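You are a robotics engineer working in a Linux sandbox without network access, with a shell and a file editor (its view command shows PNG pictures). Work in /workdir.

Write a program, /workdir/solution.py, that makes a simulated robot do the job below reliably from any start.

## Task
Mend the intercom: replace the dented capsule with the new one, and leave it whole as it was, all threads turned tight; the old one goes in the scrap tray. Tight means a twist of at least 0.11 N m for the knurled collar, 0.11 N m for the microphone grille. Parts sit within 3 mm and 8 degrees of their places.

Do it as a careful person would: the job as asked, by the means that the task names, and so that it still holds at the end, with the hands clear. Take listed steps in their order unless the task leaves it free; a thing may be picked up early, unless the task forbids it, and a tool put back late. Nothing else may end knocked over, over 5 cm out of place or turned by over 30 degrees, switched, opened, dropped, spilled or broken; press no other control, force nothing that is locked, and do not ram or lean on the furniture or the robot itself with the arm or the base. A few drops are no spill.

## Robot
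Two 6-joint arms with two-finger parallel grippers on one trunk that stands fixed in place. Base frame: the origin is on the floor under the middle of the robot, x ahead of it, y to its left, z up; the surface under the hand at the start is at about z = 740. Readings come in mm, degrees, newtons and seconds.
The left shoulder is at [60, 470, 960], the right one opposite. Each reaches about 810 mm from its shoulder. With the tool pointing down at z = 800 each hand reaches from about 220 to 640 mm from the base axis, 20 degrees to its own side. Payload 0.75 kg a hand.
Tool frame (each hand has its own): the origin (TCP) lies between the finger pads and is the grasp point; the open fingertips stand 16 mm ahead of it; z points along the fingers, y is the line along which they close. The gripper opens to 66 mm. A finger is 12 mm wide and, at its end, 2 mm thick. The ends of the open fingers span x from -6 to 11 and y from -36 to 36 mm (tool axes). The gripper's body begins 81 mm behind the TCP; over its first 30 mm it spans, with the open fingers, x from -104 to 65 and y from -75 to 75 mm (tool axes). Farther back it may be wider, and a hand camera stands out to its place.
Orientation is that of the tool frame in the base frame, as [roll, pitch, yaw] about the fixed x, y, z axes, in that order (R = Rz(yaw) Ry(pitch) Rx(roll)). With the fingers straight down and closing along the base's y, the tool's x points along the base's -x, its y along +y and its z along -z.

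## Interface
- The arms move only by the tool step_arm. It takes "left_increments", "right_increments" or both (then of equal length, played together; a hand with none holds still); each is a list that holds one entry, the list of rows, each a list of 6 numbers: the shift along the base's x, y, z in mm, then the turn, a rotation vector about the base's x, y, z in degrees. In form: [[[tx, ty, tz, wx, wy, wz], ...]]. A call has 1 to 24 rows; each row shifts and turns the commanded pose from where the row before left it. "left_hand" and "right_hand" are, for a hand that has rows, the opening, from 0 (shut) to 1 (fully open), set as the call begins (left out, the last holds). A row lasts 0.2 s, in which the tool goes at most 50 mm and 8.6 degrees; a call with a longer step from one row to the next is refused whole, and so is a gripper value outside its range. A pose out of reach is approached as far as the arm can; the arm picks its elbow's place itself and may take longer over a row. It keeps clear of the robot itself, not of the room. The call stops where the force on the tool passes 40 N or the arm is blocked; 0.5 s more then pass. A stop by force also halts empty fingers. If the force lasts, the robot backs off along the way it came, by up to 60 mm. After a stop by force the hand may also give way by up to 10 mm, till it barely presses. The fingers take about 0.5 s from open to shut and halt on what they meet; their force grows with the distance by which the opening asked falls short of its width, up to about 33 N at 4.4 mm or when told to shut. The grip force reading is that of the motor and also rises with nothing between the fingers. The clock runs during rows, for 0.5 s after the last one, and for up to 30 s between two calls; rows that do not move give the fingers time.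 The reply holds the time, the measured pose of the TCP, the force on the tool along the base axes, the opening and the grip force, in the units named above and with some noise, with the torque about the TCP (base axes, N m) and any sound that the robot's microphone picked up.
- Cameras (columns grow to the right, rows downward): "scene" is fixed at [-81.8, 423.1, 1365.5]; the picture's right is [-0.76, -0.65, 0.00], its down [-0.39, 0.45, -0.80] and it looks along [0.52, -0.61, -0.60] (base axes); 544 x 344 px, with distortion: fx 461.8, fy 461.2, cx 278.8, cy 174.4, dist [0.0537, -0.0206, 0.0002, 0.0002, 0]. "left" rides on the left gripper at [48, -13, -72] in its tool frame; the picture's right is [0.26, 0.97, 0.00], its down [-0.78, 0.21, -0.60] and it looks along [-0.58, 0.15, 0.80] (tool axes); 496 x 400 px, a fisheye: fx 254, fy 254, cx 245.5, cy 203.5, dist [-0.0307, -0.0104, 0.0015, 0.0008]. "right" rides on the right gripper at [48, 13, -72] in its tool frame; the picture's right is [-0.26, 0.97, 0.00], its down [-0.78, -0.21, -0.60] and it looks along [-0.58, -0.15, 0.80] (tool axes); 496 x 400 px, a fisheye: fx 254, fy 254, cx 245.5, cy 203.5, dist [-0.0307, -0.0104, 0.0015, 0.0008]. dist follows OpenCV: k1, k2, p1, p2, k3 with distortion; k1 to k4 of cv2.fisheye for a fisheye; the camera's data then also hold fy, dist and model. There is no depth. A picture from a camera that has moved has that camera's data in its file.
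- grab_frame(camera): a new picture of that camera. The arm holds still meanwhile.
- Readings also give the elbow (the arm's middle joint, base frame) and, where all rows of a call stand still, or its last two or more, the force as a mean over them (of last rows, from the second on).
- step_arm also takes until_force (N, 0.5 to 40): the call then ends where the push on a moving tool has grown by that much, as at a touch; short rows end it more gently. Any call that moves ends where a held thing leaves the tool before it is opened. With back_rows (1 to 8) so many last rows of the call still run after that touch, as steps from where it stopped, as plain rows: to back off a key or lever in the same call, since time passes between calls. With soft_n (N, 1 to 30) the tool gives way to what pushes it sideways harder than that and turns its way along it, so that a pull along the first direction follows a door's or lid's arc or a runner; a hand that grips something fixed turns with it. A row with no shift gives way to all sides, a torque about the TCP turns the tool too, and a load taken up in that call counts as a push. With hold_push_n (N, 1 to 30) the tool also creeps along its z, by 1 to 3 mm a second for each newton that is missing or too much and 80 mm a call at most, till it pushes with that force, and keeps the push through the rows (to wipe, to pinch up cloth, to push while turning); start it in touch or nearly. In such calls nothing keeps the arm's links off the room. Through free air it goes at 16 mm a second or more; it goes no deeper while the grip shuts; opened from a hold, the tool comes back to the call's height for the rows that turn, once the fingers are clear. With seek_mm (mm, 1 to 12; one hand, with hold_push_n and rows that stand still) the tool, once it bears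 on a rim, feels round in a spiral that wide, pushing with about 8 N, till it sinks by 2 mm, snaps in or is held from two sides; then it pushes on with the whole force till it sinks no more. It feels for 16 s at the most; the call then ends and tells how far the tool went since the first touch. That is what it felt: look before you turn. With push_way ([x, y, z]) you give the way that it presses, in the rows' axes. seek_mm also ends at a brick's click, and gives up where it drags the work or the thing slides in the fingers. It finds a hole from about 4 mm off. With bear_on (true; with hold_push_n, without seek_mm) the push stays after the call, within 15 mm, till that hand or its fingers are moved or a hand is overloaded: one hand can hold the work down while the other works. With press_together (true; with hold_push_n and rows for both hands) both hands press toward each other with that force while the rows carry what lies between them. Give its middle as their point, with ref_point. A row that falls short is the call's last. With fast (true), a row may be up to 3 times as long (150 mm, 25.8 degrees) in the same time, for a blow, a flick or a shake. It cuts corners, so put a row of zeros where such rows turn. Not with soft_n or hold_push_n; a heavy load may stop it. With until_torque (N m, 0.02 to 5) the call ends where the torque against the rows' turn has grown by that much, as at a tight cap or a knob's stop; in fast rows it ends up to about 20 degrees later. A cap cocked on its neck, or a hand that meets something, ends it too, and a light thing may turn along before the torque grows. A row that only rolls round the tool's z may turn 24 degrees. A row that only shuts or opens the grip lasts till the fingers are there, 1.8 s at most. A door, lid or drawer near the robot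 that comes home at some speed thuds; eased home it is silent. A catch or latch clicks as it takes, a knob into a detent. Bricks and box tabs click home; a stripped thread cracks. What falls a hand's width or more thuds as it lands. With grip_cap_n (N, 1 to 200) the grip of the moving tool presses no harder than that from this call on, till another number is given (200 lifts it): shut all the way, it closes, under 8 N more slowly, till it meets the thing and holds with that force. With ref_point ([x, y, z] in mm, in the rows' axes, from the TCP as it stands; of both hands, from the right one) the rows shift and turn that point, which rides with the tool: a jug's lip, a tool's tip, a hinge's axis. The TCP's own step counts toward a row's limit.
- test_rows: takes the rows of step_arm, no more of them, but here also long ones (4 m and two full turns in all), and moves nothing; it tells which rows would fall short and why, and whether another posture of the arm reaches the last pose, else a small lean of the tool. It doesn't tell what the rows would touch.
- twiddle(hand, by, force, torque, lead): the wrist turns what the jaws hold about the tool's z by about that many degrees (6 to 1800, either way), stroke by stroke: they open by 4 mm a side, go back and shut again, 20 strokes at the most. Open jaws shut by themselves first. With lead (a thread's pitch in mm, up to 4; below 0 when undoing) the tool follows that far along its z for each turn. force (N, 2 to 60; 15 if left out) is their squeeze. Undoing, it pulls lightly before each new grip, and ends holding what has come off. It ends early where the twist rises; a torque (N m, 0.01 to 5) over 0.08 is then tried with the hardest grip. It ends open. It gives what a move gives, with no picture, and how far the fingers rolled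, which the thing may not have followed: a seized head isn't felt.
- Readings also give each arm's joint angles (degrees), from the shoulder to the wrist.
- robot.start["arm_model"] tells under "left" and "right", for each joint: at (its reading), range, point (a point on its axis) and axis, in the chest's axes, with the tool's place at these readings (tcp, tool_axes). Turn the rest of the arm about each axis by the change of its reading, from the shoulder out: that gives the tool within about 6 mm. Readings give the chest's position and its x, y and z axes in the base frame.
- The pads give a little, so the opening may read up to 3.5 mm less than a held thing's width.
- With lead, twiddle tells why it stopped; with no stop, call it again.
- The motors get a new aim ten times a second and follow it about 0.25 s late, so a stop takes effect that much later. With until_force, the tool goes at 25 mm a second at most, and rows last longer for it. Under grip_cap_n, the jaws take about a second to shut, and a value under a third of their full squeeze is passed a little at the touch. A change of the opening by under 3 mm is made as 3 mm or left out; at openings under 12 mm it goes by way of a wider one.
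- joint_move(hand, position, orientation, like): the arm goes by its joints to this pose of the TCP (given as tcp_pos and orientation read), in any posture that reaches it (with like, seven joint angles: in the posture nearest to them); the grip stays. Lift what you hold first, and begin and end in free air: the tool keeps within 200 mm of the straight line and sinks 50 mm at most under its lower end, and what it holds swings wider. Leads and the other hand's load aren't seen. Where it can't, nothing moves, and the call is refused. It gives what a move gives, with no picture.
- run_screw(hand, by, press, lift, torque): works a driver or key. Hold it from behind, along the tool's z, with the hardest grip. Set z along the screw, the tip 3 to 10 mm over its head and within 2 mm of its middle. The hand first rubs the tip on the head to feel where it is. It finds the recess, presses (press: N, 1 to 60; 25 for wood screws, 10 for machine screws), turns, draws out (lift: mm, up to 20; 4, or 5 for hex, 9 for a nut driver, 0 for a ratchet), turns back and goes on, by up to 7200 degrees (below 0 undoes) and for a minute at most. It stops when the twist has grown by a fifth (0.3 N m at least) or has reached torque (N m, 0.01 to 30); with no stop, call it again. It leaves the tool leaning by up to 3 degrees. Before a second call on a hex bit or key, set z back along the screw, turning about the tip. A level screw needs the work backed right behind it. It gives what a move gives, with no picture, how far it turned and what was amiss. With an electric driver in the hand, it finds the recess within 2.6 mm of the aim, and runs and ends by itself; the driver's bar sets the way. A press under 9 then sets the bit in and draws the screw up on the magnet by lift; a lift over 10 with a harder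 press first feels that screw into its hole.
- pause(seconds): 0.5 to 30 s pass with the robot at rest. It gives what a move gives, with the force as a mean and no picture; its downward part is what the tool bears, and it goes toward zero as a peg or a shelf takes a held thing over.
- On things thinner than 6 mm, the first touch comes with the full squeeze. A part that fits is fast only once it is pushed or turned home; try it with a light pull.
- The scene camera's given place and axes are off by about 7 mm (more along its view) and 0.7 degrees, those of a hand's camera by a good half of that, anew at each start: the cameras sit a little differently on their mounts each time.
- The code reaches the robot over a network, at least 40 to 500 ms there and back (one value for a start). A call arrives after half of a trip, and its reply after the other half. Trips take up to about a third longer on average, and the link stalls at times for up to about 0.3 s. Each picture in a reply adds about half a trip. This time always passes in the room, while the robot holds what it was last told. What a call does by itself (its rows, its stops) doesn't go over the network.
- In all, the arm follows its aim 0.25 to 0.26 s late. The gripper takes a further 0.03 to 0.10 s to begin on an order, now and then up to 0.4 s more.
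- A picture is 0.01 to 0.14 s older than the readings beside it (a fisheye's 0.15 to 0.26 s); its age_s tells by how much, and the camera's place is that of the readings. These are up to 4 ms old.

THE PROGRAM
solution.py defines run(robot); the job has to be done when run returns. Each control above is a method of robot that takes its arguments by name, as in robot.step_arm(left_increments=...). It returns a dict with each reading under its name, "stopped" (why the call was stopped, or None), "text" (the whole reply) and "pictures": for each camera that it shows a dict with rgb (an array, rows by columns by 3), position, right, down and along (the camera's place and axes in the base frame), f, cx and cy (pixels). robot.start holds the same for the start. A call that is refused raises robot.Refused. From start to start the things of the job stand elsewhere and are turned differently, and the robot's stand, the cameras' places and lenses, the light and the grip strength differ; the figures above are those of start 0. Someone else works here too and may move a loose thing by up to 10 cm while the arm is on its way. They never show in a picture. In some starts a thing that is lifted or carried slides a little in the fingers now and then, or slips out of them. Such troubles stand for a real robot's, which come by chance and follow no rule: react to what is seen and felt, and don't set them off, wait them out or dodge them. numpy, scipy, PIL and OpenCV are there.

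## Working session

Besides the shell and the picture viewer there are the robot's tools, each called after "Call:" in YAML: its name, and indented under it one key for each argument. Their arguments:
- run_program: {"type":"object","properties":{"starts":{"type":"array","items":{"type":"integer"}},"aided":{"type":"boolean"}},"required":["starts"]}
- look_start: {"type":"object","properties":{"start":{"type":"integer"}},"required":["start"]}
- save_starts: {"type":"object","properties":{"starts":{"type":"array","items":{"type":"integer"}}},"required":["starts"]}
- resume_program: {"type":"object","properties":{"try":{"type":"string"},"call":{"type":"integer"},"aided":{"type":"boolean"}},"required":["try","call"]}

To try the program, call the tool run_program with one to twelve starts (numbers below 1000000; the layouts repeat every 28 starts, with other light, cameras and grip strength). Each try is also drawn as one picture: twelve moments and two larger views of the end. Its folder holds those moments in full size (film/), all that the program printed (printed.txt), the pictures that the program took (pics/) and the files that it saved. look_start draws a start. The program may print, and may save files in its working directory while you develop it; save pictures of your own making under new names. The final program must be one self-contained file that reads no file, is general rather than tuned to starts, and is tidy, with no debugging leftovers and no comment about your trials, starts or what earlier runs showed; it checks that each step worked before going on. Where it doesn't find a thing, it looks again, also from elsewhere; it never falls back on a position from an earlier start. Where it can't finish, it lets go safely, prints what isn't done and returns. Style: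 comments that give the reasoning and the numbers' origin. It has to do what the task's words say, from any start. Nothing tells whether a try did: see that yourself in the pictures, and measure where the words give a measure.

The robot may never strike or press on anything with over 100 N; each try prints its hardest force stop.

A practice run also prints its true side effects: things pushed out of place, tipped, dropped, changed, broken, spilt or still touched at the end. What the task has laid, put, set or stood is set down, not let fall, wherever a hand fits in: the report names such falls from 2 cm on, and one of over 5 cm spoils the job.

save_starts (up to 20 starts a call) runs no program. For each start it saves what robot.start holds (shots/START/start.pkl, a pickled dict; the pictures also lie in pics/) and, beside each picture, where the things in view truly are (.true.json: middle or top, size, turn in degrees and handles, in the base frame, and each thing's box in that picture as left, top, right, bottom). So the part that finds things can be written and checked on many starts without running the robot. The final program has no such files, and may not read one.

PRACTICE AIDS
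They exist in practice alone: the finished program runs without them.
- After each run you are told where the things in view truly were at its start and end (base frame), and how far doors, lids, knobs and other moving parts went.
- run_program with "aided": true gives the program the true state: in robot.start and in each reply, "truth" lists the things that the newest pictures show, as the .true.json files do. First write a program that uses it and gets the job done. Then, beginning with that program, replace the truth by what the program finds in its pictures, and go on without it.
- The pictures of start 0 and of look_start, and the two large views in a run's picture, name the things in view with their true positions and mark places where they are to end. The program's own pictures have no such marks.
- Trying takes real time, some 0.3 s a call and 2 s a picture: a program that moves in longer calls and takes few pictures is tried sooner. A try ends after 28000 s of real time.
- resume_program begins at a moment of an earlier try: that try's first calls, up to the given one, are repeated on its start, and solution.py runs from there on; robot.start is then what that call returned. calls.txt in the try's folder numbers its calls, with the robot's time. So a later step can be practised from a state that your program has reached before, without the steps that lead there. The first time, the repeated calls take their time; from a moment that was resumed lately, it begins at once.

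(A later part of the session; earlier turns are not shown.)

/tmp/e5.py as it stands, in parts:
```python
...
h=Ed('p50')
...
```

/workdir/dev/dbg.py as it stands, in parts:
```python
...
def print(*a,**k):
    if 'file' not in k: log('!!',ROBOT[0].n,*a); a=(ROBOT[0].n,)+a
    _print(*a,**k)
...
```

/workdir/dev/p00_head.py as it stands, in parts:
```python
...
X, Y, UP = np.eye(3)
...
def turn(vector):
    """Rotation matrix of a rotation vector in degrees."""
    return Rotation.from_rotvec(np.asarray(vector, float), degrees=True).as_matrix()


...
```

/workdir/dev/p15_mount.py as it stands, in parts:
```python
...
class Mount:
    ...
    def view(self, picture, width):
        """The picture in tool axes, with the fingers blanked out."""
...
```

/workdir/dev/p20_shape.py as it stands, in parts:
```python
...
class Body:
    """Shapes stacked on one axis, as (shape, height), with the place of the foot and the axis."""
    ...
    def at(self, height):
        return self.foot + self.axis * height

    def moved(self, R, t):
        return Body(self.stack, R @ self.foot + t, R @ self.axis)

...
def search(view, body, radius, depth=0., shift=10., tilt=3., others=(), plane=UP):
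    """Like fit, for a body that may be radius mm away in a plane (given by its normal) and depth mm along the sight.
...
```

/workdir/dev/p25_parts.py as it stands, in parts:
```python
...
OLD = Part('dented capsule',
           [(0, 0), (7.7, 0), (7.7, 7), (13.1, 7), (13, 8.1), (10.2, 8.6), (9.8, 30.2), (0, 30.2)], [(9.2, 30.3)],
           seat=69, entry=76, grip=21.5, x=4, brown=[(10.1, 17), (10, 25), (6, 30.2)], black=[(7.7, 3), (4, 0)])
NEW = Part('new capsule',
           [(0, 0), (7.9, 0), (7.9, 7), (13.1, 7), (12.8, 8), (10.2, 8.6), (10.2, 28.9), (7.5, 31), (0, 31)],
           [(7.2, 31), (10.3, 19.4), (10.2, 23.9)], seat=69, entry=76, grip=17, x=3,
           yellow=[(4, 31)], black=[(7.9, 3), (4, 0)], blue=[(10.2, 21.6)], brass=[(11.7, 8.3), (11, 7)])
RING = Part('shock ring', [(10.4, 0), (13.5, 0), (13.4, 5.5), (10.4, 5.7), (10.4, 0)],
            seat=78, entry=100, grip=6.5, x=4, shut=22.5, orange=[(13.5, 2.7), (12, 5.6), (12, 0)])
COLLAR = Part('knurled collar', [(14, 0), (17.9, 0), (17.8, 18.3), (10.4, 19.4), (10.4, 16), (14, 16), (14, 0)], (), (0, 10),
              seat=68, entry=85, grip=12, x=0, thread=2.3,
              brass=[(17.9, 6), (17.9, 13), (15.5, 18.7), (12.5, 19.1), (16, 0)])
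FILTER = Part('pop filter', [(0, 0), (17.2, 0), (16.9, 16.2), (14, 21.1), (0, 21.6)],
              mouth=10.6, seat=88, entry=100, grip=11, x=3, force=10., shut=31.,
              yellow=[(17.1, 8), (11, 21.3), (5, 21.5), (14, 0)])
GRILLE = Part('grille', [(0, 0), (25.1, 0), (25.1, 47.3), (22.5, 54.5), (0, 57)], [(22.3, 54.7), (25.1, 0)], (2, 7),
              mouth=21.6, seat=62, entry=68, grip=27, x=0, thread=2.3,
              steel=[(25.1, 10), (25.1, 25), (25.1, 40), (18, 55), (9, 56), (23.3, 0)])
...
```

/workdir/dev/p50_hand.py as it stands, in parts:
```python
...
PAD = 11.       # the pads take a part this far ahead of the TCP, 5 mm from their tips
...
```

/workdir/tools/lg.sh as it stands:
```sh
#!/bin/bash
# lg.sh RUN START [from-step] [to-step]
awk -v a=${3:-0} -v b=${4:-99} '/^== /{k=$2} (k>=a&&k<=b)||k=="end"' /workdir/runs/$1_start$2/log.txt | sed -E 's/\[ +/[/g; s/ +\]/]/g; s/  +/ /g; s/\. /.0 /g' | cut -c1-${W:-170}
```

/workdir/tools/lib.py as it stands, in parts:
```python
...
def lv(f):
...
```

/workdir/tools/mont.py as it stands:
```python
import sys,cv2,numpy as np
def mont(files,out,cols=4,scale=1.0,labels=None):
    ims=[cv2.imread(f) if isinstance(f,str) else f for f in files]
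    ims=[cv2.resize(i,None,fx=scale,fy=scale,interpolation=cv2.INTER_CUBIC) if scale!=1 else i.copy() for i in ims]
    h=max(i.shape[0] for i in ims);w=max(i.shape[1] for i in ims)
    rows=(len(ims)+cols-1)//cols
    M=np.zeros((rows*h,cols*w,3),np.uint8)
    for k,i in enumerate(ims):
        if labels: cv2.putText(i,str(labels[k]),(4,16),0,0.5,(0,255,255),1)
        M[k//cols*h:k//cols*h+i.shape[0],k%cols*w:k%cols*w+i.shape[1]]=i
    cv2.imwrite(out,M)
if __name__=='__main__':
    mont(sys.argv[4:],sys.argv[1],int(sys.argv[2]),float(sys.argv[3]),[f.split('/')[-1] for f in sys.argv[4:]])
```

```bash
cd /workdir && cat dev/dbg.py dev/go.py tools/lib.py tools/mk.py tools/cr2.py tools/ed.py; cat /tmp/h.py; ls runs | tail -30
```

```text
import pickle, sys, traceback, io
np.set_printoptions(precision=1,suppress=True,linewidth=200)
LOG=open('log.txt','w')
def log(*a): print(*a,file=LOG,flush=True)
SHAPES={k:v for k,v in globals().items() if isinstance(v,Shape)}
class Spy:
    def __init__(s,r): s.r=r; s.start=r.start; s.Refused=r.Refused; s.truth=r.start.get('truth'); s.n=0; s.t=0; s.T={}
    def __getattr__(s,k):
        f=getattr(s.r,k)
        def g(**a):
            o=f(**a); s.n+=1; s.t=o.get('time',s.t)
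            if k=='grab_frame':
                s.truth=o.get('truth',s.truth); s.T.update({t['name']:t for t in s.truth or [] if 'centre' in t})
            ex=[l for l in o.get('text','').split('\n') if not l.startswith(('left_','right_','chest','time','stops so far')) and 'joints allow' not in l]
            if ex and k!='test_rows' and (k!='grab_frame' or any('heard' in l for l in ex)): log('   >>',s.n,k,' | '.join(ex)[:200])
            return o
        return g
class P(pickle.Pickler):
    def persistent_id(s,o):
        if isinstance(o,Spy): return 'robot'
        if isinstance(o,Shape): return [k for k,v in SHAPES.items() if v is o][0]
        if isinstance(o,type) and o.__name__ in('View','Body','Table','Arm','Mount','Job'): return o.__name__
class U(pickle.Unpickler):
    def persistent_load(s,k): return s.robot if k=='robot' else globals()[k]
def tr(robot,*names):
    return ' '.join(f"[{t['name'][:7]} {' '.join(str(int(c)) for c in t['centre'])} y{t.get('yaw') or 0:.0f} t{t.get('tilt')}]" for t in robot.truth or [] if 'centre' in t and any(n in t['name'] for n in names))
def wrapm(cls,name,after):
    f=getattr(cls,name)
    def g(s,*a,**k):
        r=f(s,*a,**k); after(s,r,*a,**k); return r
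    setattr(cls,name,g)
def _look(a,v):
    d={k:x for k,x in v.__dict__.items() if k not in('smooth','tint','maps')}; d['rgb']=d['rgb'].astype('uint8'); d.update(truth=a.robot.truth,width=a.width,q=a.q,mount=(a.mount.R,a.mount.t),grey=a.mount.grey,tilt=a.tilt)
    pickle.dump(d,open(f'{a.robot.n}.view','wb'))
wrapm(Arm,'look',_look)
def nm(b): return '+'.join(getattr(s,'name','mic')[:6] for s,_ in (b.stack[:1] if b.stack[0][0] is STAND else b.stack))
def tl(b): return turn_of(swing(UP,b.axis))[:2]
_see=Hand.see
def see(s,view,body,radius,tilt=.5):
    global MATCH
    m,MATCH=MATCH,-1
    try: r=_see(s,view,body,radius,tilt)
    finally: MATCH=m
    log(f'  {s.arm.robot.n} see',nm(body),r.foot,'d',r.at(r.height-10)-body.at(r.height-10),'tilt',tl(r),f'{r.support:.2f} {r.match:.2f}')
    if r.match<MATCH-0.08*(radius<7) and r.support<0.9: raise Lost(body.stack[0][0])
    return r
Hand.see=see
wrapm(Hand,'check_held',lambda s,r,v:log(f'  {s.arm.robot.n} held',nm(s.held),s.held.foot,f'{s.held_lean():.1f} w',s.arm.width,' '.join(f'<{b.foot-s.note[2].foot} {np.degrees(np.arctan2(-b.axis[0],-b.axis[2])):.0f} {b.support:.2f} {b.match:.2f}>' for b in s.note[:2]),tr(s.arm.robot,s.held.stack[0][0].name)))
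wrapm(Hand,'shut',lambda s,r,*a:log(f'  {s.arm.robot.n} shut',nm(s.held),s.held.foot,'w',s.arm.width,'p',s.arm.p,'q',s.arm.q[3:]))
wrapm(Hand,'choose',lambda s,r,o,*a,**k:log(f'  choose of {len(o)} cost {[x[0] for x in o if x[1][0] is r[0]][0]:.0f}+{s.crowding(*r,*a):.0f}',r[0],f'yaw {heading(r[1][:,1])-90:.0f} lean {np.degrees(np.arcsin(r[1][2,0])):.0f} side {np.degrees(np.arcsin(r[1][2,1])):.0f}'))
_settle=Arm.settle
def settle(a,p,R,*x,**k):
    f=a.force
    try: _settle(a,p,R,*x,**k)
    except Trouble: log(f'  {a.robot.n} settle failed',p,a.p,'F',f,a.force,'q',a.q); raise
Arm.settle=settle
wrapm(Hand,'inspect',lambda s,r,st,p:log(f'  {s.arm.robot.n} inspect',nm(Body(st,UP)),p,'->',*([r.middle,f'tilt {angle(r.axis,UP):.0f} gap {r.lowest()-s.table.z:.0f} {r.match:.2f}'] if r else ['none']),tr(s.arm.robot,Body(st,UP).stack[0][0].name)))
wrapm(Hand,'locate',lambda s,r,p,*a:log(f'  {s.arm.robot.n} located',p.name,s.loose[p].middle,tl(s.loose[p]),f'{s.loose[p].match:.2f}',tr(s.arm.robot,p.name)))
wrapm(Hand,'let_go',lambda s,r,*a:log(f'  {s.arm.robot.n} let go',nm(r),r.foot,tl(r)))
def _sa(s,k,v):
    if k=='note' and isinstance(v[0],float): log(f'  {s.arm.robot.n} lift',np.array(v[:2]),f'{v[2]:.2f}')
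    if k=='note' and isinstance(v[0],str): log(f'  {s.arm.robot.n}',*[np.round(x,2) if not isinstance(x,str) else x for x in v])
    object.__setattr__(s,k,v)
Job.__setattr__=_sa
_feel=Arm.feel
def feel(a,goal,R,step=1.5):
    p0=a.p; f=a.follow; rec=[]
    def fo(path,**k):
        r=f(path,**k); d=a.p-a.chain(path[-1])[0]; rec.append(f'{d[2]:.1f}/{a.force[2]:.0f}'); a.lat=d[:2]; return r
    a.follow=fo
    try: r=_feel(a,goal,R,step)
    finally: del a.follow
    log(f'  {a.robot.n} feel',r,f'{p0[2]:.1f}->{a.p[2]:.1f} of {goal[2]:.1f}',' '.join(rec[-9:]),'lat',a.lat); return r
Arm.feel=feel
wrapm(Arm,'push',lambda a,r,f,*x:f and log(f'  {a.robot.n} push',f,r,a.p,'F',a.force))
wrapm(Job,'lower_on',lambda s,r,p,*a:log(f'  lowered {r} sag',np.round(s.arm.sag-s.arm.usual[0],2).tolist(),np.round(s.arm.slack-s.arm.usual[1],2).tolist()))
TW=[]
wrapm(Job,'twist',lambda s,r,c:TW.append(f'{r*100:.0f}'+('*' if c>1 else '')))
wrapm(Job,'unscrew',lambda s,r,p:(log('  twist',' '.join(TW)),TW.clear()))
wrapm(Job,'tighten',lambda s,r,p:(log('  twist',len(TW),' '.join(TW)),TW.clear()))
wrapm(Job,'measure_arm',lambda s,r:log('  arm',s.arm.hand,s.arm.tilt,np.round(s.arm.slack,2).tolist(),s.foot))
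wrapm(Job,'survey',lambda s,r:log('  tilt',s.arm.tilt,'slack',np.round(s.arm.slack,2).tolist(),'foot',s.foot,'tray',s.tray,'home',s.home[1]))
_print=print
def print(*a,**k):
    if 'file' not in k: log('!!',ROBOT[0].n,*a); a=(ROBOT[0].n,)+a
    _print(*a,**k)
ROBOT=[None]
def fill(job):
    a=job.arm; a.__dict__.setdefault('usual',(a.sag,a.slack))
    for k,v in Job(a.robot).__dict__.items(): job.__dict__.setdefault(k,v)
def drive(robot,state=None,until=99):
    robot=ROBOT[0]=Spy(robot); first=0
    if state:
        u=U(open(state,'rb')); u.robot=robot; job,first,robot.n,keep=u.load(); robot.start.update(keep); fill(job)
    else: job=Job(robot)
    for k,(name,step) in list(enumerate(job.steps()))[first:until]:
        job.arm.reply={'text':''}
        P(open(f'step{k}_{robot.n}.pkl','wb')).dump((job,k,robot.n,{'arm_model':robot.start['arm_model']}))
        log(f'== {k} {name} call {robot.n} t {robot.t:.0f}',tr(robot,'intercom mic'))
        try: job.attempt(step) if hasattr(job,'attempt') else step()
        except Exception as e:
            log(traceback.format_exc()[-600:], TW); print('FAILED',k,name,repr(e)); job.arm.look(); return job
    job.arm.look(); log('== end',robot.n,robot.t,tr(robot,'')); print('done',robot.n,round(robot.t)); return job
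def run(robot): drive(robot)
import sys,pickle,glob,json,os; sys.path.insert(0,'/workdir/tools')
from mont import mont
import numpy as np
def source(upto='p99'):
    s=''.join(open(f).read() for f in sorted(glob.glob('/workdir/dev/p[0-9][0-9]_*.py')) if os.path.basename(f)<upto+'z')
    if '@@FINGERS@@' in s: s=s.replace('@@FINGERS@@',str(np.round(pickle.load(open('/workdir/tools/fing.pkl','rb'))[0],2).tolist()))
    return s
exec(compile(source(),'solution','exec'))
np.set_printoptions(precision=2,suppress=True,linewidth=160)
def rpy(o): return Rotation.from_euler('xyz',o,degrees=True).as_matrix()
def ld(f): return pickle.load(open(f if f.endswith('.pkl') else f+'.pkl','rb'))
def mount_of(start,h):
    m=Mount(h); d=ld(f'/workdir/shots/{start}/start'); m.q=m.calibrate([(d['pictures'][h],66.)]); return m
def view_of(f,m,h='right'):
    d=ld(f); return m.view(d['pictures'][h],d[h+'_gripper_width'],rpy(d[h+'_orientation']),np.array(d[h+'_tcp_pos'])),d
def overlay(view,bodies,s=3,half=70,centre=None,gamma=.7,others=(),dots=True):
    bodies=bodies if isinstance(bodies,(list,tuple)) else [bodies]
    im=(255*(view.rgb[:,:,::-1]/255.)**gamma).astype('uint8'); im[view.hidden]=im[view.hidden]*.6+np.array([60,0,0])
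    U=[b.outline(view,[o for o in list(bodies)+list(others) if o is not b],4)[1] for b in bodies]
    A=np.concatenate(U) if U else np.zeros((0,2))
    c=np.round(centre if centre is not None else (A.min(0)+A.max(0))/2 if len(A) else (248,200)).astype(int)
    im=cv2.copyMakeBorder(im,300,300,300,300,0)[c[1]-half+300:c[1]+half+300,c[0]-half+300:c[0]+half+300]
    im=cv2.resize(im,None,fx=s,fy=s,interpolation=cv2.INTER_CUBIC)
    if dots:
      for u,col in zip(U,[(0,255,0),(255,0,255),(255,255,0)]*3):
        for p in u: cv2.circle(im,tuple(np.round(((p-c+half+.5)*s-.5)*8).astype(int)),5,col,-1,cv2.LINE_AA,3)
    return im
def lv(f):
    d=pickle.load(open(f if f.endswith('.view') else f+'.view','rb')); v=View.__new__(View); v.__dict__.update(d)
    v.rgb=v.rgb.astype(np.float32); v.smooth=cv2.GaussianBlur(v.rgb,(0,0),0.6); v.maps={}
    if 'grey' not in d:
        n=int(f.split('_start')[1].split('/')[0])
        if n not in GREY: GREY[n]=mount_of(n,'right').grey
        v.grey=GREY[n]
    log=np.log(v.smooth+6); v.tint=(np.dstack([log[...,0]-log[...,1],log[...,2]-log[...,1],log.mean(2)])-v.grey).astype(np.float32)
    return v
GREY={}
class FakeRobot:
    def __init__(s,n): s.start=ld(f'/workdir/shots/{n}/start')
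def truth(n):
    out={}
    for f in glob.glob(f'/workdir/shots/{n}/pics/*.true.json'):
        for t in json.load(open(f))['things']:
            if 'centre' in t: out[t['name']]=t
    return out
def crops(run,start,tags,half=80,s=2,cols=6,dz=25):
    ims=[]
    for t in tags:
        v=lv(f'/workdir/runs/{run}_start{start}/{t}'); v.hidden[:]=False
        ims.append(overlay(v,[],s,half,centre=v.project(v.tool[1]+v.tool[0][:,2]*dz),gamma=.6))
    mont(ims,'/workdir/pics/m1.png',cols,labels=list(tags))
def state(f,n=None):
    G=globals(); n=int(f.split('_start')[1].split('/')[0]) if n is None else n; rb=FakeRobot(n)
    class U(pickle.Unpickler):
        def persistent_load(s,k): return rb if k=='robot' else G[k]
    job,k,c,keep=U(open(f,'rb')).load(); rb.start.update(keep); return job
def tmap(job,pts=(),name='/workdir/pics/m1.png'):
    T=job.table; im=np.zeros(GRID.shape[:2]+(3,),np.uint8)
    for v in job.views:
        for c in range(3):
            a,sh=from_above(v,v.rgb[...,2-c],T.z); im[...,c]=np.where(sh,np.maximum(a,im[...,c]),im[...,c])
    im=(255*(im/255.)**.6).astype('uint8'); im[T.free]=im[T.free]*.6+[0,70,0]
    lf=T.off_leaflet(GRID+UP*T.z)<0; im[lf]=im[lf]*.6+[0,0,100]
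    for p in pts: i=np.round((p-GRID[0,0])[:2]/CELL).astype(int); im[i[0],i[1]]=(255,255,0)
    return cv2.resize(im[::-1,::-1],None,fx=3,fy=3,interpolation=cv2.INTER_NEAREST)
import sys,glob,re
s=''.join(open(f).read() for f in sorted(glob.glob('/workdir/dev/p[0-9][0-9]_*.py')))
if not sys.argv[1:]: s=re.sub(r'(?m)^ *self\.note = .*\n','',s).rstrip()+'\n'
for f in sys.argv[1:]: s+='\n'+open('/workdir/dev/'+f+'.py').read()
compile(s,'s','exec'); open('/workdir/solution.py','w').write(s)
"""cr2.py half scale cols RUN:START:name:n1,n2 ...   crops centred on the true place of a thing"""
from lib import *
half,s,cols=int(sys.argv[1]),float(sys.argv[2]),int(sys.argv[3]); ims=[]; labs=[]
for a in sys.argv[4:]:
    run,st,name,ns=a.split(':')
    for n in ns.split(','):
        v=lv(f'/workdir/runs/{run}_start{st}/{n}'); v.hidden[:]=False
        T=[t for t in v.truth or [] if name in t['name'] and 'centre' in t]
        c=v.project(np.array(T[0]['centre'],float)) if T else v.project(v.tool[1]+v.tool[0][:,2]*25)
        ims.append(overlay(v,[],s,half,centre=np.clip(c,0,450),gamma=.7)); labs.append(f"{n} t{T[0]['tilt'] if T else '?'}")
mont(ims,'/workdir/pics/m1.png',cols,labels=labs)
class Ed:
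    def __init__(s,name):
        import glob; s.f=glob.glob(f'/workdir/dev/{name}*.py')[0]; s.s=open(s.f).read()
    def sub(s,a,b):
        assert s.s.count(a)==1,(s.s.count(a),a); s.s=s.s.replace(a,b); s.save(); return s
    def between(s,a,b,new):
        i=s.s.index(a); j=s.s.index(b,i) if b else len(s.s); s.s=s.s[:i]+new+s.s[j:]; s.save(); return s
    def save(s): open(s.f,'w').write(s.s)
import glob,re,numpy as np,collections
D=collections.defaultdict(list)
for d in sorted(glob.glob('runs/06[679]_*')+glob.glob('runs/070_*')):
    for l in open(d+'/log.txt'):
        m=re.match(r'\s*(\d+) held (\S+).*?<\[.*?\] \S+ (\S+) (\S+)> <\[(.*?)\] (\S+) (\S+) (\S+)>',l)
        if m:
            s0,m0,s1,m1=map(float,(m[3],m[4],m[7],m[8])); D[m[2]].append((s0,m0,s1,m1))
            if max(s0,s1)<0.55 : print(d[5:],re.sub(r'\s+',' ',l)[:170])
for k,v in D.items():
    v=np.array(v); print(k,len(v),np.percentile(np.maximum(v[:,0],v[:,2]),[1,5,25,50]).round(2),np.percentile(v[:,0],[1,5,25,50]).round(2))
067_start29
067_start32
067_start33
067_start34
067_start37
068_start34
069_start40
069_start41
069_start42
069_start43
069_start44
069_start45
069_start46
069_start47
069_start48
069_start49
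069_start50
069_start51
070_start52
070_start53
070_start54
070_start55
070_start56
070_start61
070_start62
070_start67
070_start69
070_start71
070_start78
070_start79
```

```bash
cd /workdir && W=200 tools/lg.sh 070 61 1080 1260 | cut -c1-220; python3 /tmp/h.py | cut -c1-200
```

```text
== end 1586 2316.3 [interco 361 -68 778 y-64 t0] [new cap 360 -68 825 y-112 t0] [microph 361 -68 831 y159 t0] [dented 427 132 759 y33 t0] [scrap t 428 132 751 y-100 t0] [t-shirt 598 355 751 y0 tNone] 
!! 1586 done 1586 2316
066_start15  158 held new ca [14.3 -0. 18.1] 59.6 w 23.9 <[-1.7 -0.1 -0.7] 60 0.41 0.56> <[-2.6 0.2 0.6] 64 0.45 0.64> [new cap 385 -232 781 y-114 t98] 
066_start15  165 held new ca [ 9.7 0. 23.8] 59.6 w 23.9 <[-4.5 0. 5.7] 60 0.49 0.55> <[-0.9 0. 1.2] 68 0.50 0.69> [new cap 414 -606 778 y49 t11] 
066_start15  1034 held dented [ 2.2 0. 30.7] 0.5 w 18.5 <[-0.2 0.1 -1.3] 1 0.54 0.68> <[-0.7 0. -1.6] -4 0.51 0.67> [dented 454 148 794 y132 t1] 
066_start20  119 held new ca [15.2 0. 18.5] 56.4 w 23.9 <[ 0.6 0. -1.8] 56 0.45 0.64> <[ 0.7 0. -1.9] 57 0.45 0.64> [new cap 398 -562 782 y13 t98] 
066_start20  125 held new ca [14.5 0. 20.7] 56.4 w 23.9 <[-0.7 0.2 2.2] 56 0.51 0.66> <[-0.4 0.2 1.9] 57 0.54 0.67> [new cap 388 -571 784 y-155 t4] 
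066_start22  884 held dented [-0.6 0. 31.2] -0.0 w 18.4 <[-0.8 0.4 0.6] 0 0.52 0.57> <[-0.3 0.3 0.6] 1 0.52 0.57> [dented 402 177 795 y-16 t0] 
066_start25  164 held new ca [14.6 -0. 19.2] 57.9 w 23.9 <[ 0.6 -0. -0.3] 58 0.46 0.64> <[ 1.6 0.1 -1.1] 72 0.51 0.71> [new cap 399 -544 780 y-159 t98] 
066_start25  170 held new ca [14.4 0. 19.7] 57.9 w 23.9 <[-0.2 0.2 0.6] 58 0.45 0.58> <[-0.4 0.2 0.8] 57 0.45 0.58> [new cap 389 -593 783 y-4 t8] 
067_start18  791 held grille [ 14.4 0. -13.5] 149.4 w 49.1 <[-0.5 0.3 -1. ] 149 0.47 0.65> <[ 1. 0.5 -1.1] 141 0.50 0.66> [microph 440 -125 797 y38 t0] 
067_start18  798 held grille [ 14.8 0. -15.5] 149.4 w 49.1 <[ 0.5 0.9 -1.9] 149 0.41 0.61> <[ 2. 0.6 -0.6] 140 0.41 0.62> [microph 381 -539 790 y-170 t94] 
067_start18  938 held grille [22.1 0. 27.9] 54.6 w 48.5 <[-0.4 0.2 1.1] 55 0.47 0.64> <[-2.9 0.1 10. ] 51 0.49 0.65> [microph 389 -517 798 y79 t90] 
067_start18  944 held grille [22.6 0. 24.9] 54.6 w 48.3 <[ 0.5 0.4 -3. ] 55 0.45 0.63> <[-3.2 -0.1 -3. ] 45 0.47 0.65> [microph 433 -486 794 y112 t9] 
067_start33  148 held new ca [13.7 -0. 19.2] 56.1 w 23.9 <[-1. -0.2 -0.8] 56 0.39 0.57> <[-1.9 -0.3 -0.4] 49 0.42 0.60> [new cap 450 -462 781 y153 t98] 
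067_start33  154 held new ca [13.4 -0. 18.7] 56.1 w 23.9 <[-0.2 -0.2 -0.5] 56 0.40 0.56> <[-0. -0.1 -0.8] 54 0.37 0.56> [new cap 411 -451 791 y-101 t5] 
067_start34  134 held new ca [15.5 0. 18.4] 57.4 w 23.8 <[ 0.6 0.2 -1.1] 57 0.48 0.64> <[ 2.5 0.1 -1.7] 69 0.48 0.67> [new cap 491 -396 782 y63 t98] 
067_start34  140 held new ca [15. -0. 19.3] 57.4 w 23.8 <[-0.6 -0.2 0.9] 57 0.53 0.69> <[-0.2 -0.2 0.6] 59 0.54 0.70> [new cap 606 -405 784 y-69 t9] 
069_start43  619 held pop fi [ 3.2 -0. 22.4] 0.1 w 30.8 <[-0.2 0. -0.2] 0 0.14 0.17> <[14. -0. 7.2] 24 0.14 0.31> [pop fil 361 -307 751 y-67 t0] 
069_start47  912 held dented [ 4.4 -0. 31.8] 0.1 w 18.2 <[-0.8 -0.4 1. ] 0 0.50 0.50> <[-0.1 -0.1 -3. ] -1 0.54 0.53> [dented 446 75 797 y-48 t30] 
069_start50  918 held dented [-6.3 0. 31.9] -0.1 w 18.2 <[-1.2 0.2 1.2] -0 0.44 0.37> <[ 5.4 -0. -5.4] 1 0.51 0.41> [dented 393 187 791 y72 t1] 
070_start55  869 held dented [ 6.1 -0. 32.1] 0.2 w 18.4 <[ 0.7 -0.2 -1.1] 0 0.54 0.39> <[ 4.1 -0.1 -4.7] 11 0.54 0.46> [dented 378 18 797 y-40 t10] 
070_start61  1094 held grille [-3.7 0. 47.2] -12.4 w 47.4 <[ 2.1 -0.1 -0.3] -0 0.31 0.55> <[-3.4 0.6 9.7] -12 0.52 0.69> [microph 441 -159 783 y-20 t0] 
070_start61  1132 held grille [ 0.2 -0. 38.2] -0.3 w 49.0 <[ 0.2 -0.3 -0.5] -0 0.23 0.42> <[-17.1 0.1 7.3] -25 0.27 0.48> [microph 404 -175 777 y-49 t0] 
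070_start61  1136 held grille [ 0.2 0. 36.3] -0.3 w 49.0 <[ 0. 0.1 -1.9] -0 0.25 0.48> <[-17.6 0. 6.7] -25 0.36 0.56> [microph 379 -83 878 y68 t8] 
070_start61  1154 held grille [-5.1 -0. 44.2] -12.0 w 48.3 <[2. 0.3 2.1] -0 0.20 0.41> <[-5.3 -0. 7.9] -12 0.38 0.59> [microph 342 -82 872 y114 t73] 
070_start61  1157 held grille [-5.8 0. 46.8] -12.0 w 48.3 <[-0.7 0. 2.7] -12 0.35 0.53> <[-1.1 -0.3 5.2] -12 0.41 0.61> [microph 343 -82 886 y114 t73] 
070_start61  1176 held grille [-4.1 -0. 45.4] -12.0 w 48.3 <[ 1.6 -0.3 -1.4] -12 0.36 0.57> <[-2.2 -0. -6.4] -13 0.42 0.61> [microph 523 -272 881 y85 t73] 
070_start61  1191 held grille [-5.2 0. 43.5] -12.0 w 47.8 <[-1. 0.1 -1.9] -12 0.32 0.53> <[-3.5 0.1 6.3] -33 0.41 0.60> [microph 358 -75 883 y118 t75] 
070_start61  1201 held grille [-5.4 -0. 45.1] -12.0 w 47.8 <[-0.3 -0.1 1.6] -12 0.25 0.48> <[-0.5 0. 5.2] -28 0.31 0.51> [microph 426 -143 789 y37 t87] 
070_start62  144 held new ca [13.7 -0. 19.6] 57.0 w 23.7 <[-0.2 -0.1 0.7] 57 0.42 0.56> <[0.3 0.1 0.1] 70 0.47 0.65> [new cap 461 -394 782 y61 t98] 
070_start62  150 held new ca [14.1 0. 18.8] 57.0 w 23.7 <[ 0.3 0. -0.9] 57 0.43 0.56> <[ 3.1 0. -4.1] 65 0.43 0.58> [new cap 604 -433 785 y-74 t10] 
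070_start67  609 held pop fi [ 7.3 0. 44.6] 0.1 w 30.8 <[ 2.9 0. -0.1] 0 0.18 0.26> <[ 4.1 0.3 19.6] 2 0.40 0.58> [pop fil 398 -138 751 y-99 t0] 
070_start71  65 held new ca [15.2 0. 17.8] 59.7 w 23.5 <[-1.1 0. -2.4] 60 0.36 0.52> <[-0.2 0.1 -1.6] 73 0.42 0.61> [new cap 383 -232 781 y-116 t98] 
070_start71  72 held new ca [14.9 0. 17.9] 59.7 w 23.5 <[-0.3 0.1 0.1] 60 0.38 0.53> <[ 0.2 -0.2 -0.4] 82 0.40 0.53> [new cap 388 -406 783 y112 t13] 
new 318 [0.42 0.55 0.65 0.73] [0.38 0.46 0.62 0.69]
grille 288 [0.38 0.66 0.81 0.87] [0.25 0.56 0.79 0.85]
pop 276 [0.79 0.9  0.95 0.98] [0.59 0.84 0.93 0.96]
knurle 283 [0.68 0.74 0.8  0.84] [0.58 0.69 0.78 0.83]
dented+shock 80 [0.66 0.69 0.73 0.77] [0.57 0.59 0.67 0.69]
shock 194 [0.79 0.85 0.92 0.94] [0.75 0.79 0.87 0.91]
dented 105 [0.52 0.56 0.62 0.67] [0.44 0.48 0.54 0.59]
```

```bash
cd /workdir/tools && python3 cr2.py 110 1.6 4 070:61:grille:1088,1094,1132,1136,1154,1157 ; ls ../runs/070_start61/*.view | tr '\n' ' ' | sed 's#../runs/070_start61/##g' | cut -c1-1500
```

```text
1023.view 1029.view 1032.view 1036.view 1041.view 1045.view 1047.view 1050.view 1065.view 1080.view 1086.view 1088.view 109.view 1090.view 1094.view 1099.view 11.view 1116.view 1123.view 1125.view 1128.view 1132.view 1136.view 1154.view 1157.view 1161.view 1164.view 1167.view 1170.view 1173.view 1176.view 1179.view 1182.view 1185.view 1188.view 1191.view 1194.view 1197.view 1201.view 1224.view 1228.view 1235.view 1237.view 1239.view 1250.view 1256.view 1281.view 1287.view 1289.view 1291.view 1295.view 1299.view 1301.view 1304.view 1305.view 1344.view 1349.view 135.view 1352.view 1356.view 1389.view 139.view 1395.view 14.view 1429.view 1433.view 145.view 147.view 1471.view 1473.view 1478.view 1481.view 1484.view 1495.view 1500.view 1525.view 153.view 1533.view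 1535.view 1537.view 1542.view 1546.view 1551.view 1553.view 1556.view 1560.view 1565.view 1568.view 1585.view 1586.view 166.view 168.view 173.view 177.view 183.view 194.view 198.view 215.view 217.view 22.view 229.view 235.view 24.view 241.view 244.view 250.view 254.view 259.view 26.view 262.view 266.view 273.view 276.view 278.view 28.view 290.view 299.view 32.view 322.view 326.view 333.view 335.view 337.view 348.view 35.view 354.view 38.view 380.view 386.view 388.view 392.view 409.view 412.view 42.view 424.view 428.view 435.view 437.view 442.view 459.view 461.view 464.view 471.view 473.view 478.view 48.view 497.view 500.view 507.view 52.view 523.view 535.view 542.view 544.view 55.view 550.view 568.view 575.view 586.view 
```

View /workdir/pics/m1.png

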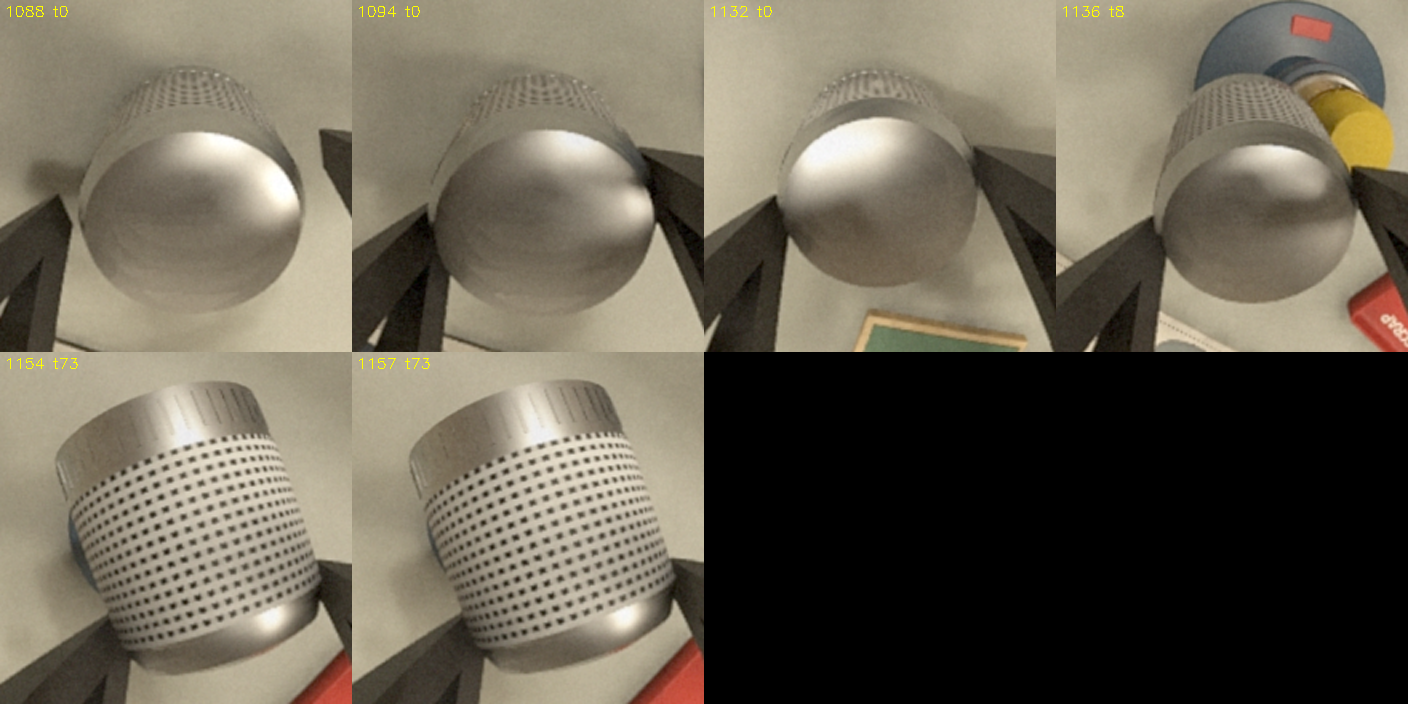

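```bash
cd /workdir && cat tools/lg.sh; sed -n '/^== 11/,/^== 12/p' runs/070_start61/log.txt | sed 's/  */ /g' | cut -c1-200 | head -70
```

```text
#!/bin/bash
# lg.sh RUN START [from-step] [to-step]
awk -v a=${3:-0} -v b=${4:-99} '/^== /{k=$2} (k>=a&&k<=b)||k=="end"' /workdir/runs/$1_start$2/log.txt | sed -E 's/\[ +/[/g; s/ +\]/]/g; s/  +/ /g; s/\. /.0 /g' | cut -c1-${W:-170}
== 11 put on the grille call 1080 t 1583 [interco 361 -68 778 y-63 t0]
 choose of 84 cost 0+1 [ 439.7 -155.7 778.3] yaw 40 lean 0 side 0
 1086 see grille [ 439.3 -155.6 740.8] d [-0.4 0.1 0.5] tilt [-0. 0.] 0.75 0.82
 1088 see grille [ 439.8 -155.8 740.6] d [ 0.4 -0.1 -0.2] tilt [-0.1 -0.2] 0.77 0.65
 1090 see grille [ 439.9 -155.9 740.7] d [-0. -0.1 0.1] tilt [-0.3 -0.2] 0.80 0.86
 1092 shut grille [-0.3 0. 37.5] w 48.1 p [ 440.4 -154.9 778.9] q [ 1.4 54.2 -1.7]
 1094 held grille [-3.7 0. 47.2] -12.4 w 47.4 <[ 2.1 -0.1 -0.3] -0 0.31 0.55> <[-3.4 0.6 9.7] -12 0.52 0.69> [microph 441 -159 783 y-20 t0]
 choose of 330 cost 2+0 [ 416.4 -168.8 788.2] yaw 11 lean 12 side 0
 1099 held grille [ 1.6 -0. 50.9] -0.3 w 47.4 <[-1.1 0.4 1.1] -12 0.57 0.73> <[ 5.3 -0.1 3.7] -0 0.80 0.86> [microph 412 -173 789 y-50 t12]
 1108 feel True 803.6->794.2 of 787.9 -0.2/0 1.0/2 0.2/3 1.4/2 1.0/2 0.7/2 0.7/4 2.0/6 lat [-0.3 -0.5]
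 1111 let go grille [ 403.7 -171.6 744.8] [-2.1 11.7]
 1116 inspect grille [ 409.5 -170.6 774.3] -> [ 403.2 -172.7 768.6] tilt 0 gap -1 0.78 [microph 404 -176 768 y-49 t0]
 choose of 84 cost 7+0 [ 403. -172.6 778.1] yaw -64 lean 0 side 0
 1123 see grille [ 402.7 -172.6 740.9] d [-0.3 0.1 0.8] tilt [-0. -0.] 0.64 0.59
 1125 see grille [ 402.7 -172.9 740.7] d [-0.1 -0.1 -0.2] tilt [-0.2 -0.1] 0.80 0.81
 1128 see grille [ 402.7 -172.8 740.4] d [ 0.1 0.2 -0.3] tilt [-0.4 -0.1] 0.82 0.80
 1130 shut grille [ 0. -0. 38.7] w 49.0 p [ 402.9 -172.6 779.3] q [ 1.6 48.3 103.4]
 1132 held grille [ 0.2 -0. 38.2] -0.3 w 49.0 <[ 0.2 -0.3 -0.5] -0 0.23 0.42> <[-17.1 0.1 7.3] -25 0.27 0.48> [microph 404 -175 777 y-49 t0]
 1136 held grille [ 0.2 0. 36.3] -0.3 w 49.0 <[ 0. 0.1 -1.9] -0 0.25 0.48> <[-17.6 0. 6.7] -25 0.36 0.56> [microph 379 -83 878 y68 t8]
 1136 see mic [358.1 -62.3 740.9] d [-4.6 2.1 -0.3] tilt [-0.8 -2.1] 0.65 0.68
 >> 1137 step_arm heard: pop
 >> 1138 step_arm heard: snap
 1154 held grille [-5.1 -0. 44.2] -12.0 w 48.3 <[2. 0.3 2.1] -0 0.20 0.41> <[-5.3 -0. 7.9] -12 0.38 0.59> [microph 342 -82 872 y114 t73]
 1154 see mic [356.6 -64.3 749.3] d [-3. -4.9 8.3] tilt [ 1. -3.] 0.41 0.12
!! 1154 Trying again, since the microphone is not where it was.
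 1157 held grille [-5.8 0. 46.8] -12.0 w 48.3 <[-0.7 0. 2.7] -12 0.35 0.53> <[-1.1 -0.3 5.2] -12 0.41 0.61> [microph 343 -82 886 y114 t73]
 1173 see mic [ 640.4 -230.2 732.4] d [ -0.8 -13.6 -1. ] tilt [ 1. -2.5] 0.28 0.00
!! 1173 Trying again, since the microphone is not where it was.
 1176 held grille [-4.1 -0. 45.4] -12.0 w 48.3 <[ 1.6 -0.3 -1.4] -12 0.36 0.57> <[-2.2 -0. -6.4] -13 0.42 0.61> [microph 523 -272 881 y85 t73]
 1188 see mic [358.7 -63.8 741.8] d [-0.5 -0.3 3.7] tilt [ 0.7 -0.4] 0.51 0.22
!! 1188 Trying again, since the microphone is not where it was.
 1191 held grille [-5.2 0. 43.5] -12.0 w 47.8 <[-1. 0.1 -1.9] -12 0.32 0.53> <[-3.5 0.1 6.3] -33 0.41 0.60> [microph 358 -75 883 y118 t75]
 choose of 330 cost 8+0 [ 442.5 -158.1 784.9] yaw -50 lean 12 side 0
 1201 held grille [-5.4 -0. 45.1] -12.0 w 47.8 <[-0.3 -0.1 1.6] -12 0.25 0.48> <[-0.5 0. 5.2] -28 0.31 0.51> [microph 426 -143 789 y37 t87]
 1215 feel True 796.5->780.8 of 778.5 -1.1/2 -1.5/1 -1.1/3 -2.3/2 -2.2/2 -1.1/4 0.1/2 0.7/4 0.9/6 lat [-0.6 -2.1]
 1218 let go grille [ 439.2 -157.1 735.6] [0. 0.2]
 1228 inspect grille [ 439.3 -157.1 769.9] -> [ 420.6 -144.6 765.6] tilt 89 gap -1 0.83 [microph 422 -148 765 y43 t90]
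 choose of 54 cost 18+0 [ 421.9 -146. 776.1] yaw -47 lean 18 side 0
 1235 see grille [ 401.7 -124. 746.7] d [ 0.3 -0.3 -14.9] tilt [62.2 57.3] 0.65 0.74
 1237 see grille [ 402.2 -125.4 751.7] d [-0.4 -1.8 7.2] tilt [61.3 54.4] 0.62 0.73
 1239 see grille [ 402.8 -125.5 751.8] d [ 0.1 -0.5 0.5] tilt [61.6 53.3] 0.65 0.75
 1246 feel False 775.5->765.0 of 766.0 -1.6/3 -0.7/1 -0.6/2 -0.9/3 -1.7/3 -1.7/3 -1.0/2 lat [ 0. -0.]
 1248 shut grille [25.5 0. 22.1] w 46.4 p [ 421.7 -149.4 763.3] q [23.2 56.2 66.6]
 1250 held grille [25.2 0. 21.5] 63.5 w 46.2 <[-0.3 0.1 -0.6] 64 0.55 0.68> <[ 4.4 -0. -8.3] 73 0.67 0.77> [microph 421 -149 797 y44 t90]
 choose of 1232 cost 8+2 [ 511.1 -476.7 775.9] yaw 60 lean -59 side 0
 1256 held grille [29.2 0. 9. ] 69.8 w 46.2 <[ 0.3 -0.2 -2.2] 64 0.51 0.61> <[ 4. 0.1 -12.5] 70 0.66 0.69> [microph 511 -473 805 y104 t10]
 1272 feel True 792.1->772.9 of 759.6 1.4/2 0.8/3 0.8/2 0.4/2 0.2/2 0.0/2 0.3/2 -0.0/4 1.5/7 lat [ 0.7 -0.3]
 1275 let go grille [ 508.3 -483.3 743.2] [-9.3 5.5]
 1281 inspect grille [ 511. -478.7 774. ] -> [ 508.4 -478.6 768.8] tilt 1 gap -1 0.61 [microph 508 -477 768 y104 t0]
 choose of 84 cost 1+0 [ 508.4 -478.8 778.3] yaw -16 lean 0 side 0
 1287 see grille [ 508.3 -478.4 740.8] d [0. 0.5 0.6] tilt [-0.1 0.1] 0.67 0.62
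 1289 see grille [ 508.7 -478.6 740.1] d [ 0.3 -0.1 -0.7] tilt [-0.3 0. ] 0.78 0.73
 1291 see grille [ 508.9 -478.5 740.2] d [0.2 0.2 0. ] tilt [-0.4 0.1] 0.82 0.73
 1293 shut grille [-0.2 0. 38.3] w 47.4 p [ 508.6 -478.9 779. ] q [ 1.4 47.4 13.4]
 1295 held grille [ 0.3 0. 38.6] 0.1 w 47.4 <[0.4 0. 0.3] 0 0.79 0.73> <[ 0.1 -0. 0.4] -0 0.79 0.73> [microph 508 -478 800 y105 t0]
 1299 held grille [ 0.3 -0. 38.7] 0.1 w 47.4 <[-0. -0. 0.] 0 0.86 0.87> <[ 0. -0. -0.] 0 0.85 0.87> [microph 363 -68 905 y174 t1]
 1299 see mic [358.8 -63. 740.6] d [-0.1 1.2 -1.1] tilt [-0.1 0.1] 0.88 0.83
 1301 held grille [ 0.3 -0. 38.7] 0.1 w 47.4 <[ 0. -0. -0.] 0 0.89 0.89> <[ 0.1 -0. -0. ] 0 0.89 0.89> [microph 361 -67 889 y174 t0]
 1301 see mic [358.8 -63.2 741. ] d [ 0.3 -0.6 0.4] tilt [0.2 0.3] 0.95 0.86
 1304 held grille [ 0.4 -0. 38.6] 0.1 w 47.4 <[ 0.1 -0. -0.1] 0 0.87 0.87> <[ 0.1 -0. -0.1] 0 0.87 0.88> [microph 361 -68 881 y174 t1]
 1304 see mic [358.9 -63.4 741. ] d [-0.2 -0.3 0. ] tilt [0.3 0.1] 0.97 0.86
 1305 held grille [ 0.3 -0. 38.6] 0.1 w 47.4 <[-0.1 -0. 0. ] 0 0.83 0.86> <[ 0. -0. 0.] 0 0.84 0.86> [microph 361 -68 881 y174 t0]
 1305 see mic [358.9 -63.4 740.9] d [ 0.2 0. -0.1] tilt [0.2 0.2] 0.97 0.85
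 1326 feel False 892.2->849.9 of 850.6 0.1/2 -0.3/2 0.2/2 -0.4/2 -0.6/1 -1.6/2 -1.0/2 -0.2/2 -0.7/2 lat [-0.9 -0.7]
 1326 short 1.14
 1339 feel True 850.9->843.7 of 837.7 1.1/-0 0.1/2 -1.4/1 0.4/6 lat [-0.2 0.6]
 1339 short -0.16
 lowered True sag [0.01, -0.06, -0.12, -0.03, 0.21, -0.03] [0.05, 0.05, 0.14, -0.16, 0.13, 0.14]
 1342 let go grille [358.8 -63. 805.1] [0. 0.3]
 1344 see mic [359.9 -62.2 742.9] d [0.3 0.7 2. ] tilt [ 0.4 -0.1] 0.81 0.81
```

```bash
cd /workdir && cp -r dev dev_old7 && cat > tools/t17.py <<'EOF'
from lib import *
import re,time
PARTS={'grille':GRILLE,'pop':FILTER,'knurle':COLLAR,'shock':RING,'new':NEW,'dented':OLD,'dented+shock':[(OLD,0),(RING,9)]}
def wide(view,held,width,slides,swings,radius):
    part=held.stack[0][0]; view=copy(view)
    squash=np.array([1,min((width+0.7)/(2*part.radius),1) if part.shut else 1,1])
    view.R,view.t=squash[:,None]*view.mount[0],view.mount[1]/squash
    out=[]
    for a in swings:
        E=turn(Y*a)
        for s in slides:
            g=Body(held.stack,held.at(-s),held.axis).moved(E,PAD*UP-E@(PAD*UP))
            out.append(search(view,g,radius,0,(4,.3,4),(.1,5,.1),plane=Y))
    return sorted(out,key=lambda b:-b.support-b.match)
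def lean(b): return np.degrees(np.arctan2(-b.axis[0],-b.axis[2]))
def mk(p,foot,l): return Body(PARTS[p],foot,[-np.sin(np.radians(l)),0,-np.cos(np.radians(l))])
cases=[('070_start61',1094,'grille',[-.3,0,37.5],0),('070_start61',1132,'grille',[0,0,38.7],0),('070_start61',1136,'grille',[0,0,38.2],0),
 ('070_start61',1154,'grille',[0,0,59],0),('070_start61',1157,'grille',[0,0,59],0),('070_start61',1191,'grille',[0,0,59],0),('070_start61',1250,'grille',[25.5,0,22.1],63.5),
 ('069_start43',619,'pop',[3.2,0,22.4],0),('070_start67',609,'pop',[3.2,0,22.4],0),('067_start18',791,'grille',[14.4,0,-13.5],149),('067_start18',938,'grille',[22.1,0,27.9],54.6),
 ('070_start62',144,'new',[13.7,0,19.6],57),('070_start71',65,'new',[15.2,0,17.8],59.7),('069_start50',918,'dented',[-5,0,31.9],0),('070_start55',869,'dented',[6,0,32],0)]
if __name__=='__main__':
  for d,n,p,foot,l in cases:
    v=lv(f'/workdir/runs/{d}/{n}'); h=mk(p,foot,l); t=time.time()
    T=[t for t in v.truth if t['name'].startswith(h.stack[0][0].name[:5]) or (p=='grille' and 'grille' in t['name'])]
    tt=(np.array(T[0]['centre'])-v.tool[1])@v.tool[0] if T else None
    r=wide(v,h,v.width,np.arange(0,h.height/2,9),range(-90,91,15),6)
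    print(d,n,p,f'{time.time()-t:.1f}s','true mid',tt,' '.join(f'<mid {b.middle[[0,2]]} l{lean(b):.0f} {b.support:.2f} {b.match:.2f}>' for b in r[:4]))
EOF
cd tools && python3 t17.py
```

```text
070_start61 1094 grille 2.3s true mid [ 3.54 -3.28 23.51] <mid [ 1.76 22.49] l-0 0.72 0.81> <mid [ 1.75 22.5 ] l-0 0.72 0.81> <mid [ 2.53 20.12] l-9 0.53 0.69> <mid [ 1.93 20.26] l-11 0.50 0.67>
070_start61 1132 grille 2.5s true mid [-3.   -0.52 34.8 ] <mid [ 0.25 34.32] l-0 0.69 0.75> <mid [ 0.25 34.32] l-0 0.69 0.74> <mid [-1.23 35.35] l-2 0.67 0.73> <mid [-0.84 31.62] l-15 0.54 0.65>
070_start61 1136 grille 2.4s true mid [ 4.99 -5.49 35.56] <mid [ 3.4  33.88] l9 0.64 0.75> <mid [ 3.41 33.86] l9 0.62 0.74> <mid [ 4.87 30.96] l-0 0.59 0.73> <mid [ 2.14 34.01] l-0 0.60 0.72>
070_start61 1154 grille 2.3s true mid [21.71 -5.79 22.21] <mid [ 9.82 40.07] l14 0.49 0.64> <mid [ 7.61 43.37] l14 0.47 0.64> <mid [27.83 44.7 ] l46 0.47 0.63> <mid [22.84 37.03] l46 0.47 0.63>
070_start61 1157 grille 2.3s true mid [21.79 -5.98 21.26] <mid [ 7.88 42.63] l14 0.50 0.65> <mid [ 6.96 44.15] l16 0.48 0.64> <mid [22.8  37.16] l46 0.46 0.62> <mid [26.91 47.13] l45 0.46 0.62>
070_start61 1191 grille 2.2s true mid [22.48 -5.51 22.91] <mid [19.8  28.56] l64 0.53 0.68> <mid [19.75 28.59] l64 0.52 0.67> <mid [20.23 21.82] l75 0.50 0.65> <mid [25.69 58.48] l31 0.49 0.65>
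070_start61 1250 grille 2.3s true mid [ 1.31 -1.86 -1.52] <mid [ 2.75 12.81] l76 0.60 0.73> <mid [-0.04 14.17] l67 0.59 0.73> <mid [-1.69 14.15] l53 0.54 0.68> <mid [-1.23 18.01] l18 0.51 0.66>
069_start43 619 pop 0.7s true mid [ 6.24 -0.94 43.54] <mid [13.9 17.2] l76 0.32 0.48> <mid [11.63 22.69] l44 0.27 0.46> <mid [11.63 25.54] l33 0.20 0.39> <mid [ 1.25 27.41] l-45 0.17 0.36>
070_start67 609 pop 0.7s true mid [ 5.25 -1.19 46.37] <mid [ 7.18 33.08] l1 0.51 0.66> <mid [ 6.38 30.29] l15 0.33 0.50> <mid [ 6.52 34.08] l-16 0.29 0.54> <mid [15.19 14.27] l75 0.32 0.47>
067_start18 791 grille 2.3s true mid [2.03 3.44 3.24] <mid [-1.08 10.  ] l146 0.51 0.67> <mid [-1.2   9.86] l145 0.51 0.67> <mid [-2.79  4.18] l133 0.46 0.63> <mid [ 2.22 12.47] l158 0.33 0.54>
067_start18 938 grille 2.2s true mid [-2.83  2.69  7.62] <mid [-0.93 11.39] l56 0.48 0.65> <mid [-14.65  29.75] l-37 0.48 0.63> <mid [-14.67  29.69] l-37 0.47 0.63> <mid [-5.91 33.5 ] l-5 0.45 0.61>
070_start62 144 new 1.0s true mid [ 6.63  8.9  12.4 ] <mid [ 0.41 12.64] l69 0.46 0.64> <mid [3.83 7.61] l59 0.41 0.58> <mid [3.23 9.1 ] l71 0.40 0.59> <mid [ 0.26 12.88] l85 0.45 0.53>
070_start71 65 new 1.1s true mid [ 0.78 14.97 12.27] <mid [2.64 9.26] l65 0.43 0.63> <mid [2.94 8.92] l64 0.41 0.60> <mid [3.42 8.73] l73 0.40 0.59> <mid [4.   8.11] l71 0.40 0.59>
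069_start50 918 dented 0.7s true mid [-2.37  0.08 10.12] <mid [-7.01 19.26] l14 0.49 0.42> <mid [-7.03 19.28] l14 0.49 0.42> <mid [-5.22 16.03] l2 0.50 0.39> <mid [-5.41 16.31] l2 0.49 0.39>
070_start55 869 dented 0.9s true mid [ 4.87  5.9  10.71] <mid [ 5.92 17.56] l2 0.58 0.39> <mid [ 6.04 17.4 ] l2 0.57 0.38> <mid [ 6.46 14.22] l14 0.52 0.42> <mid [ 6.74 24.7 ] l-29 0.43 0.50>
```

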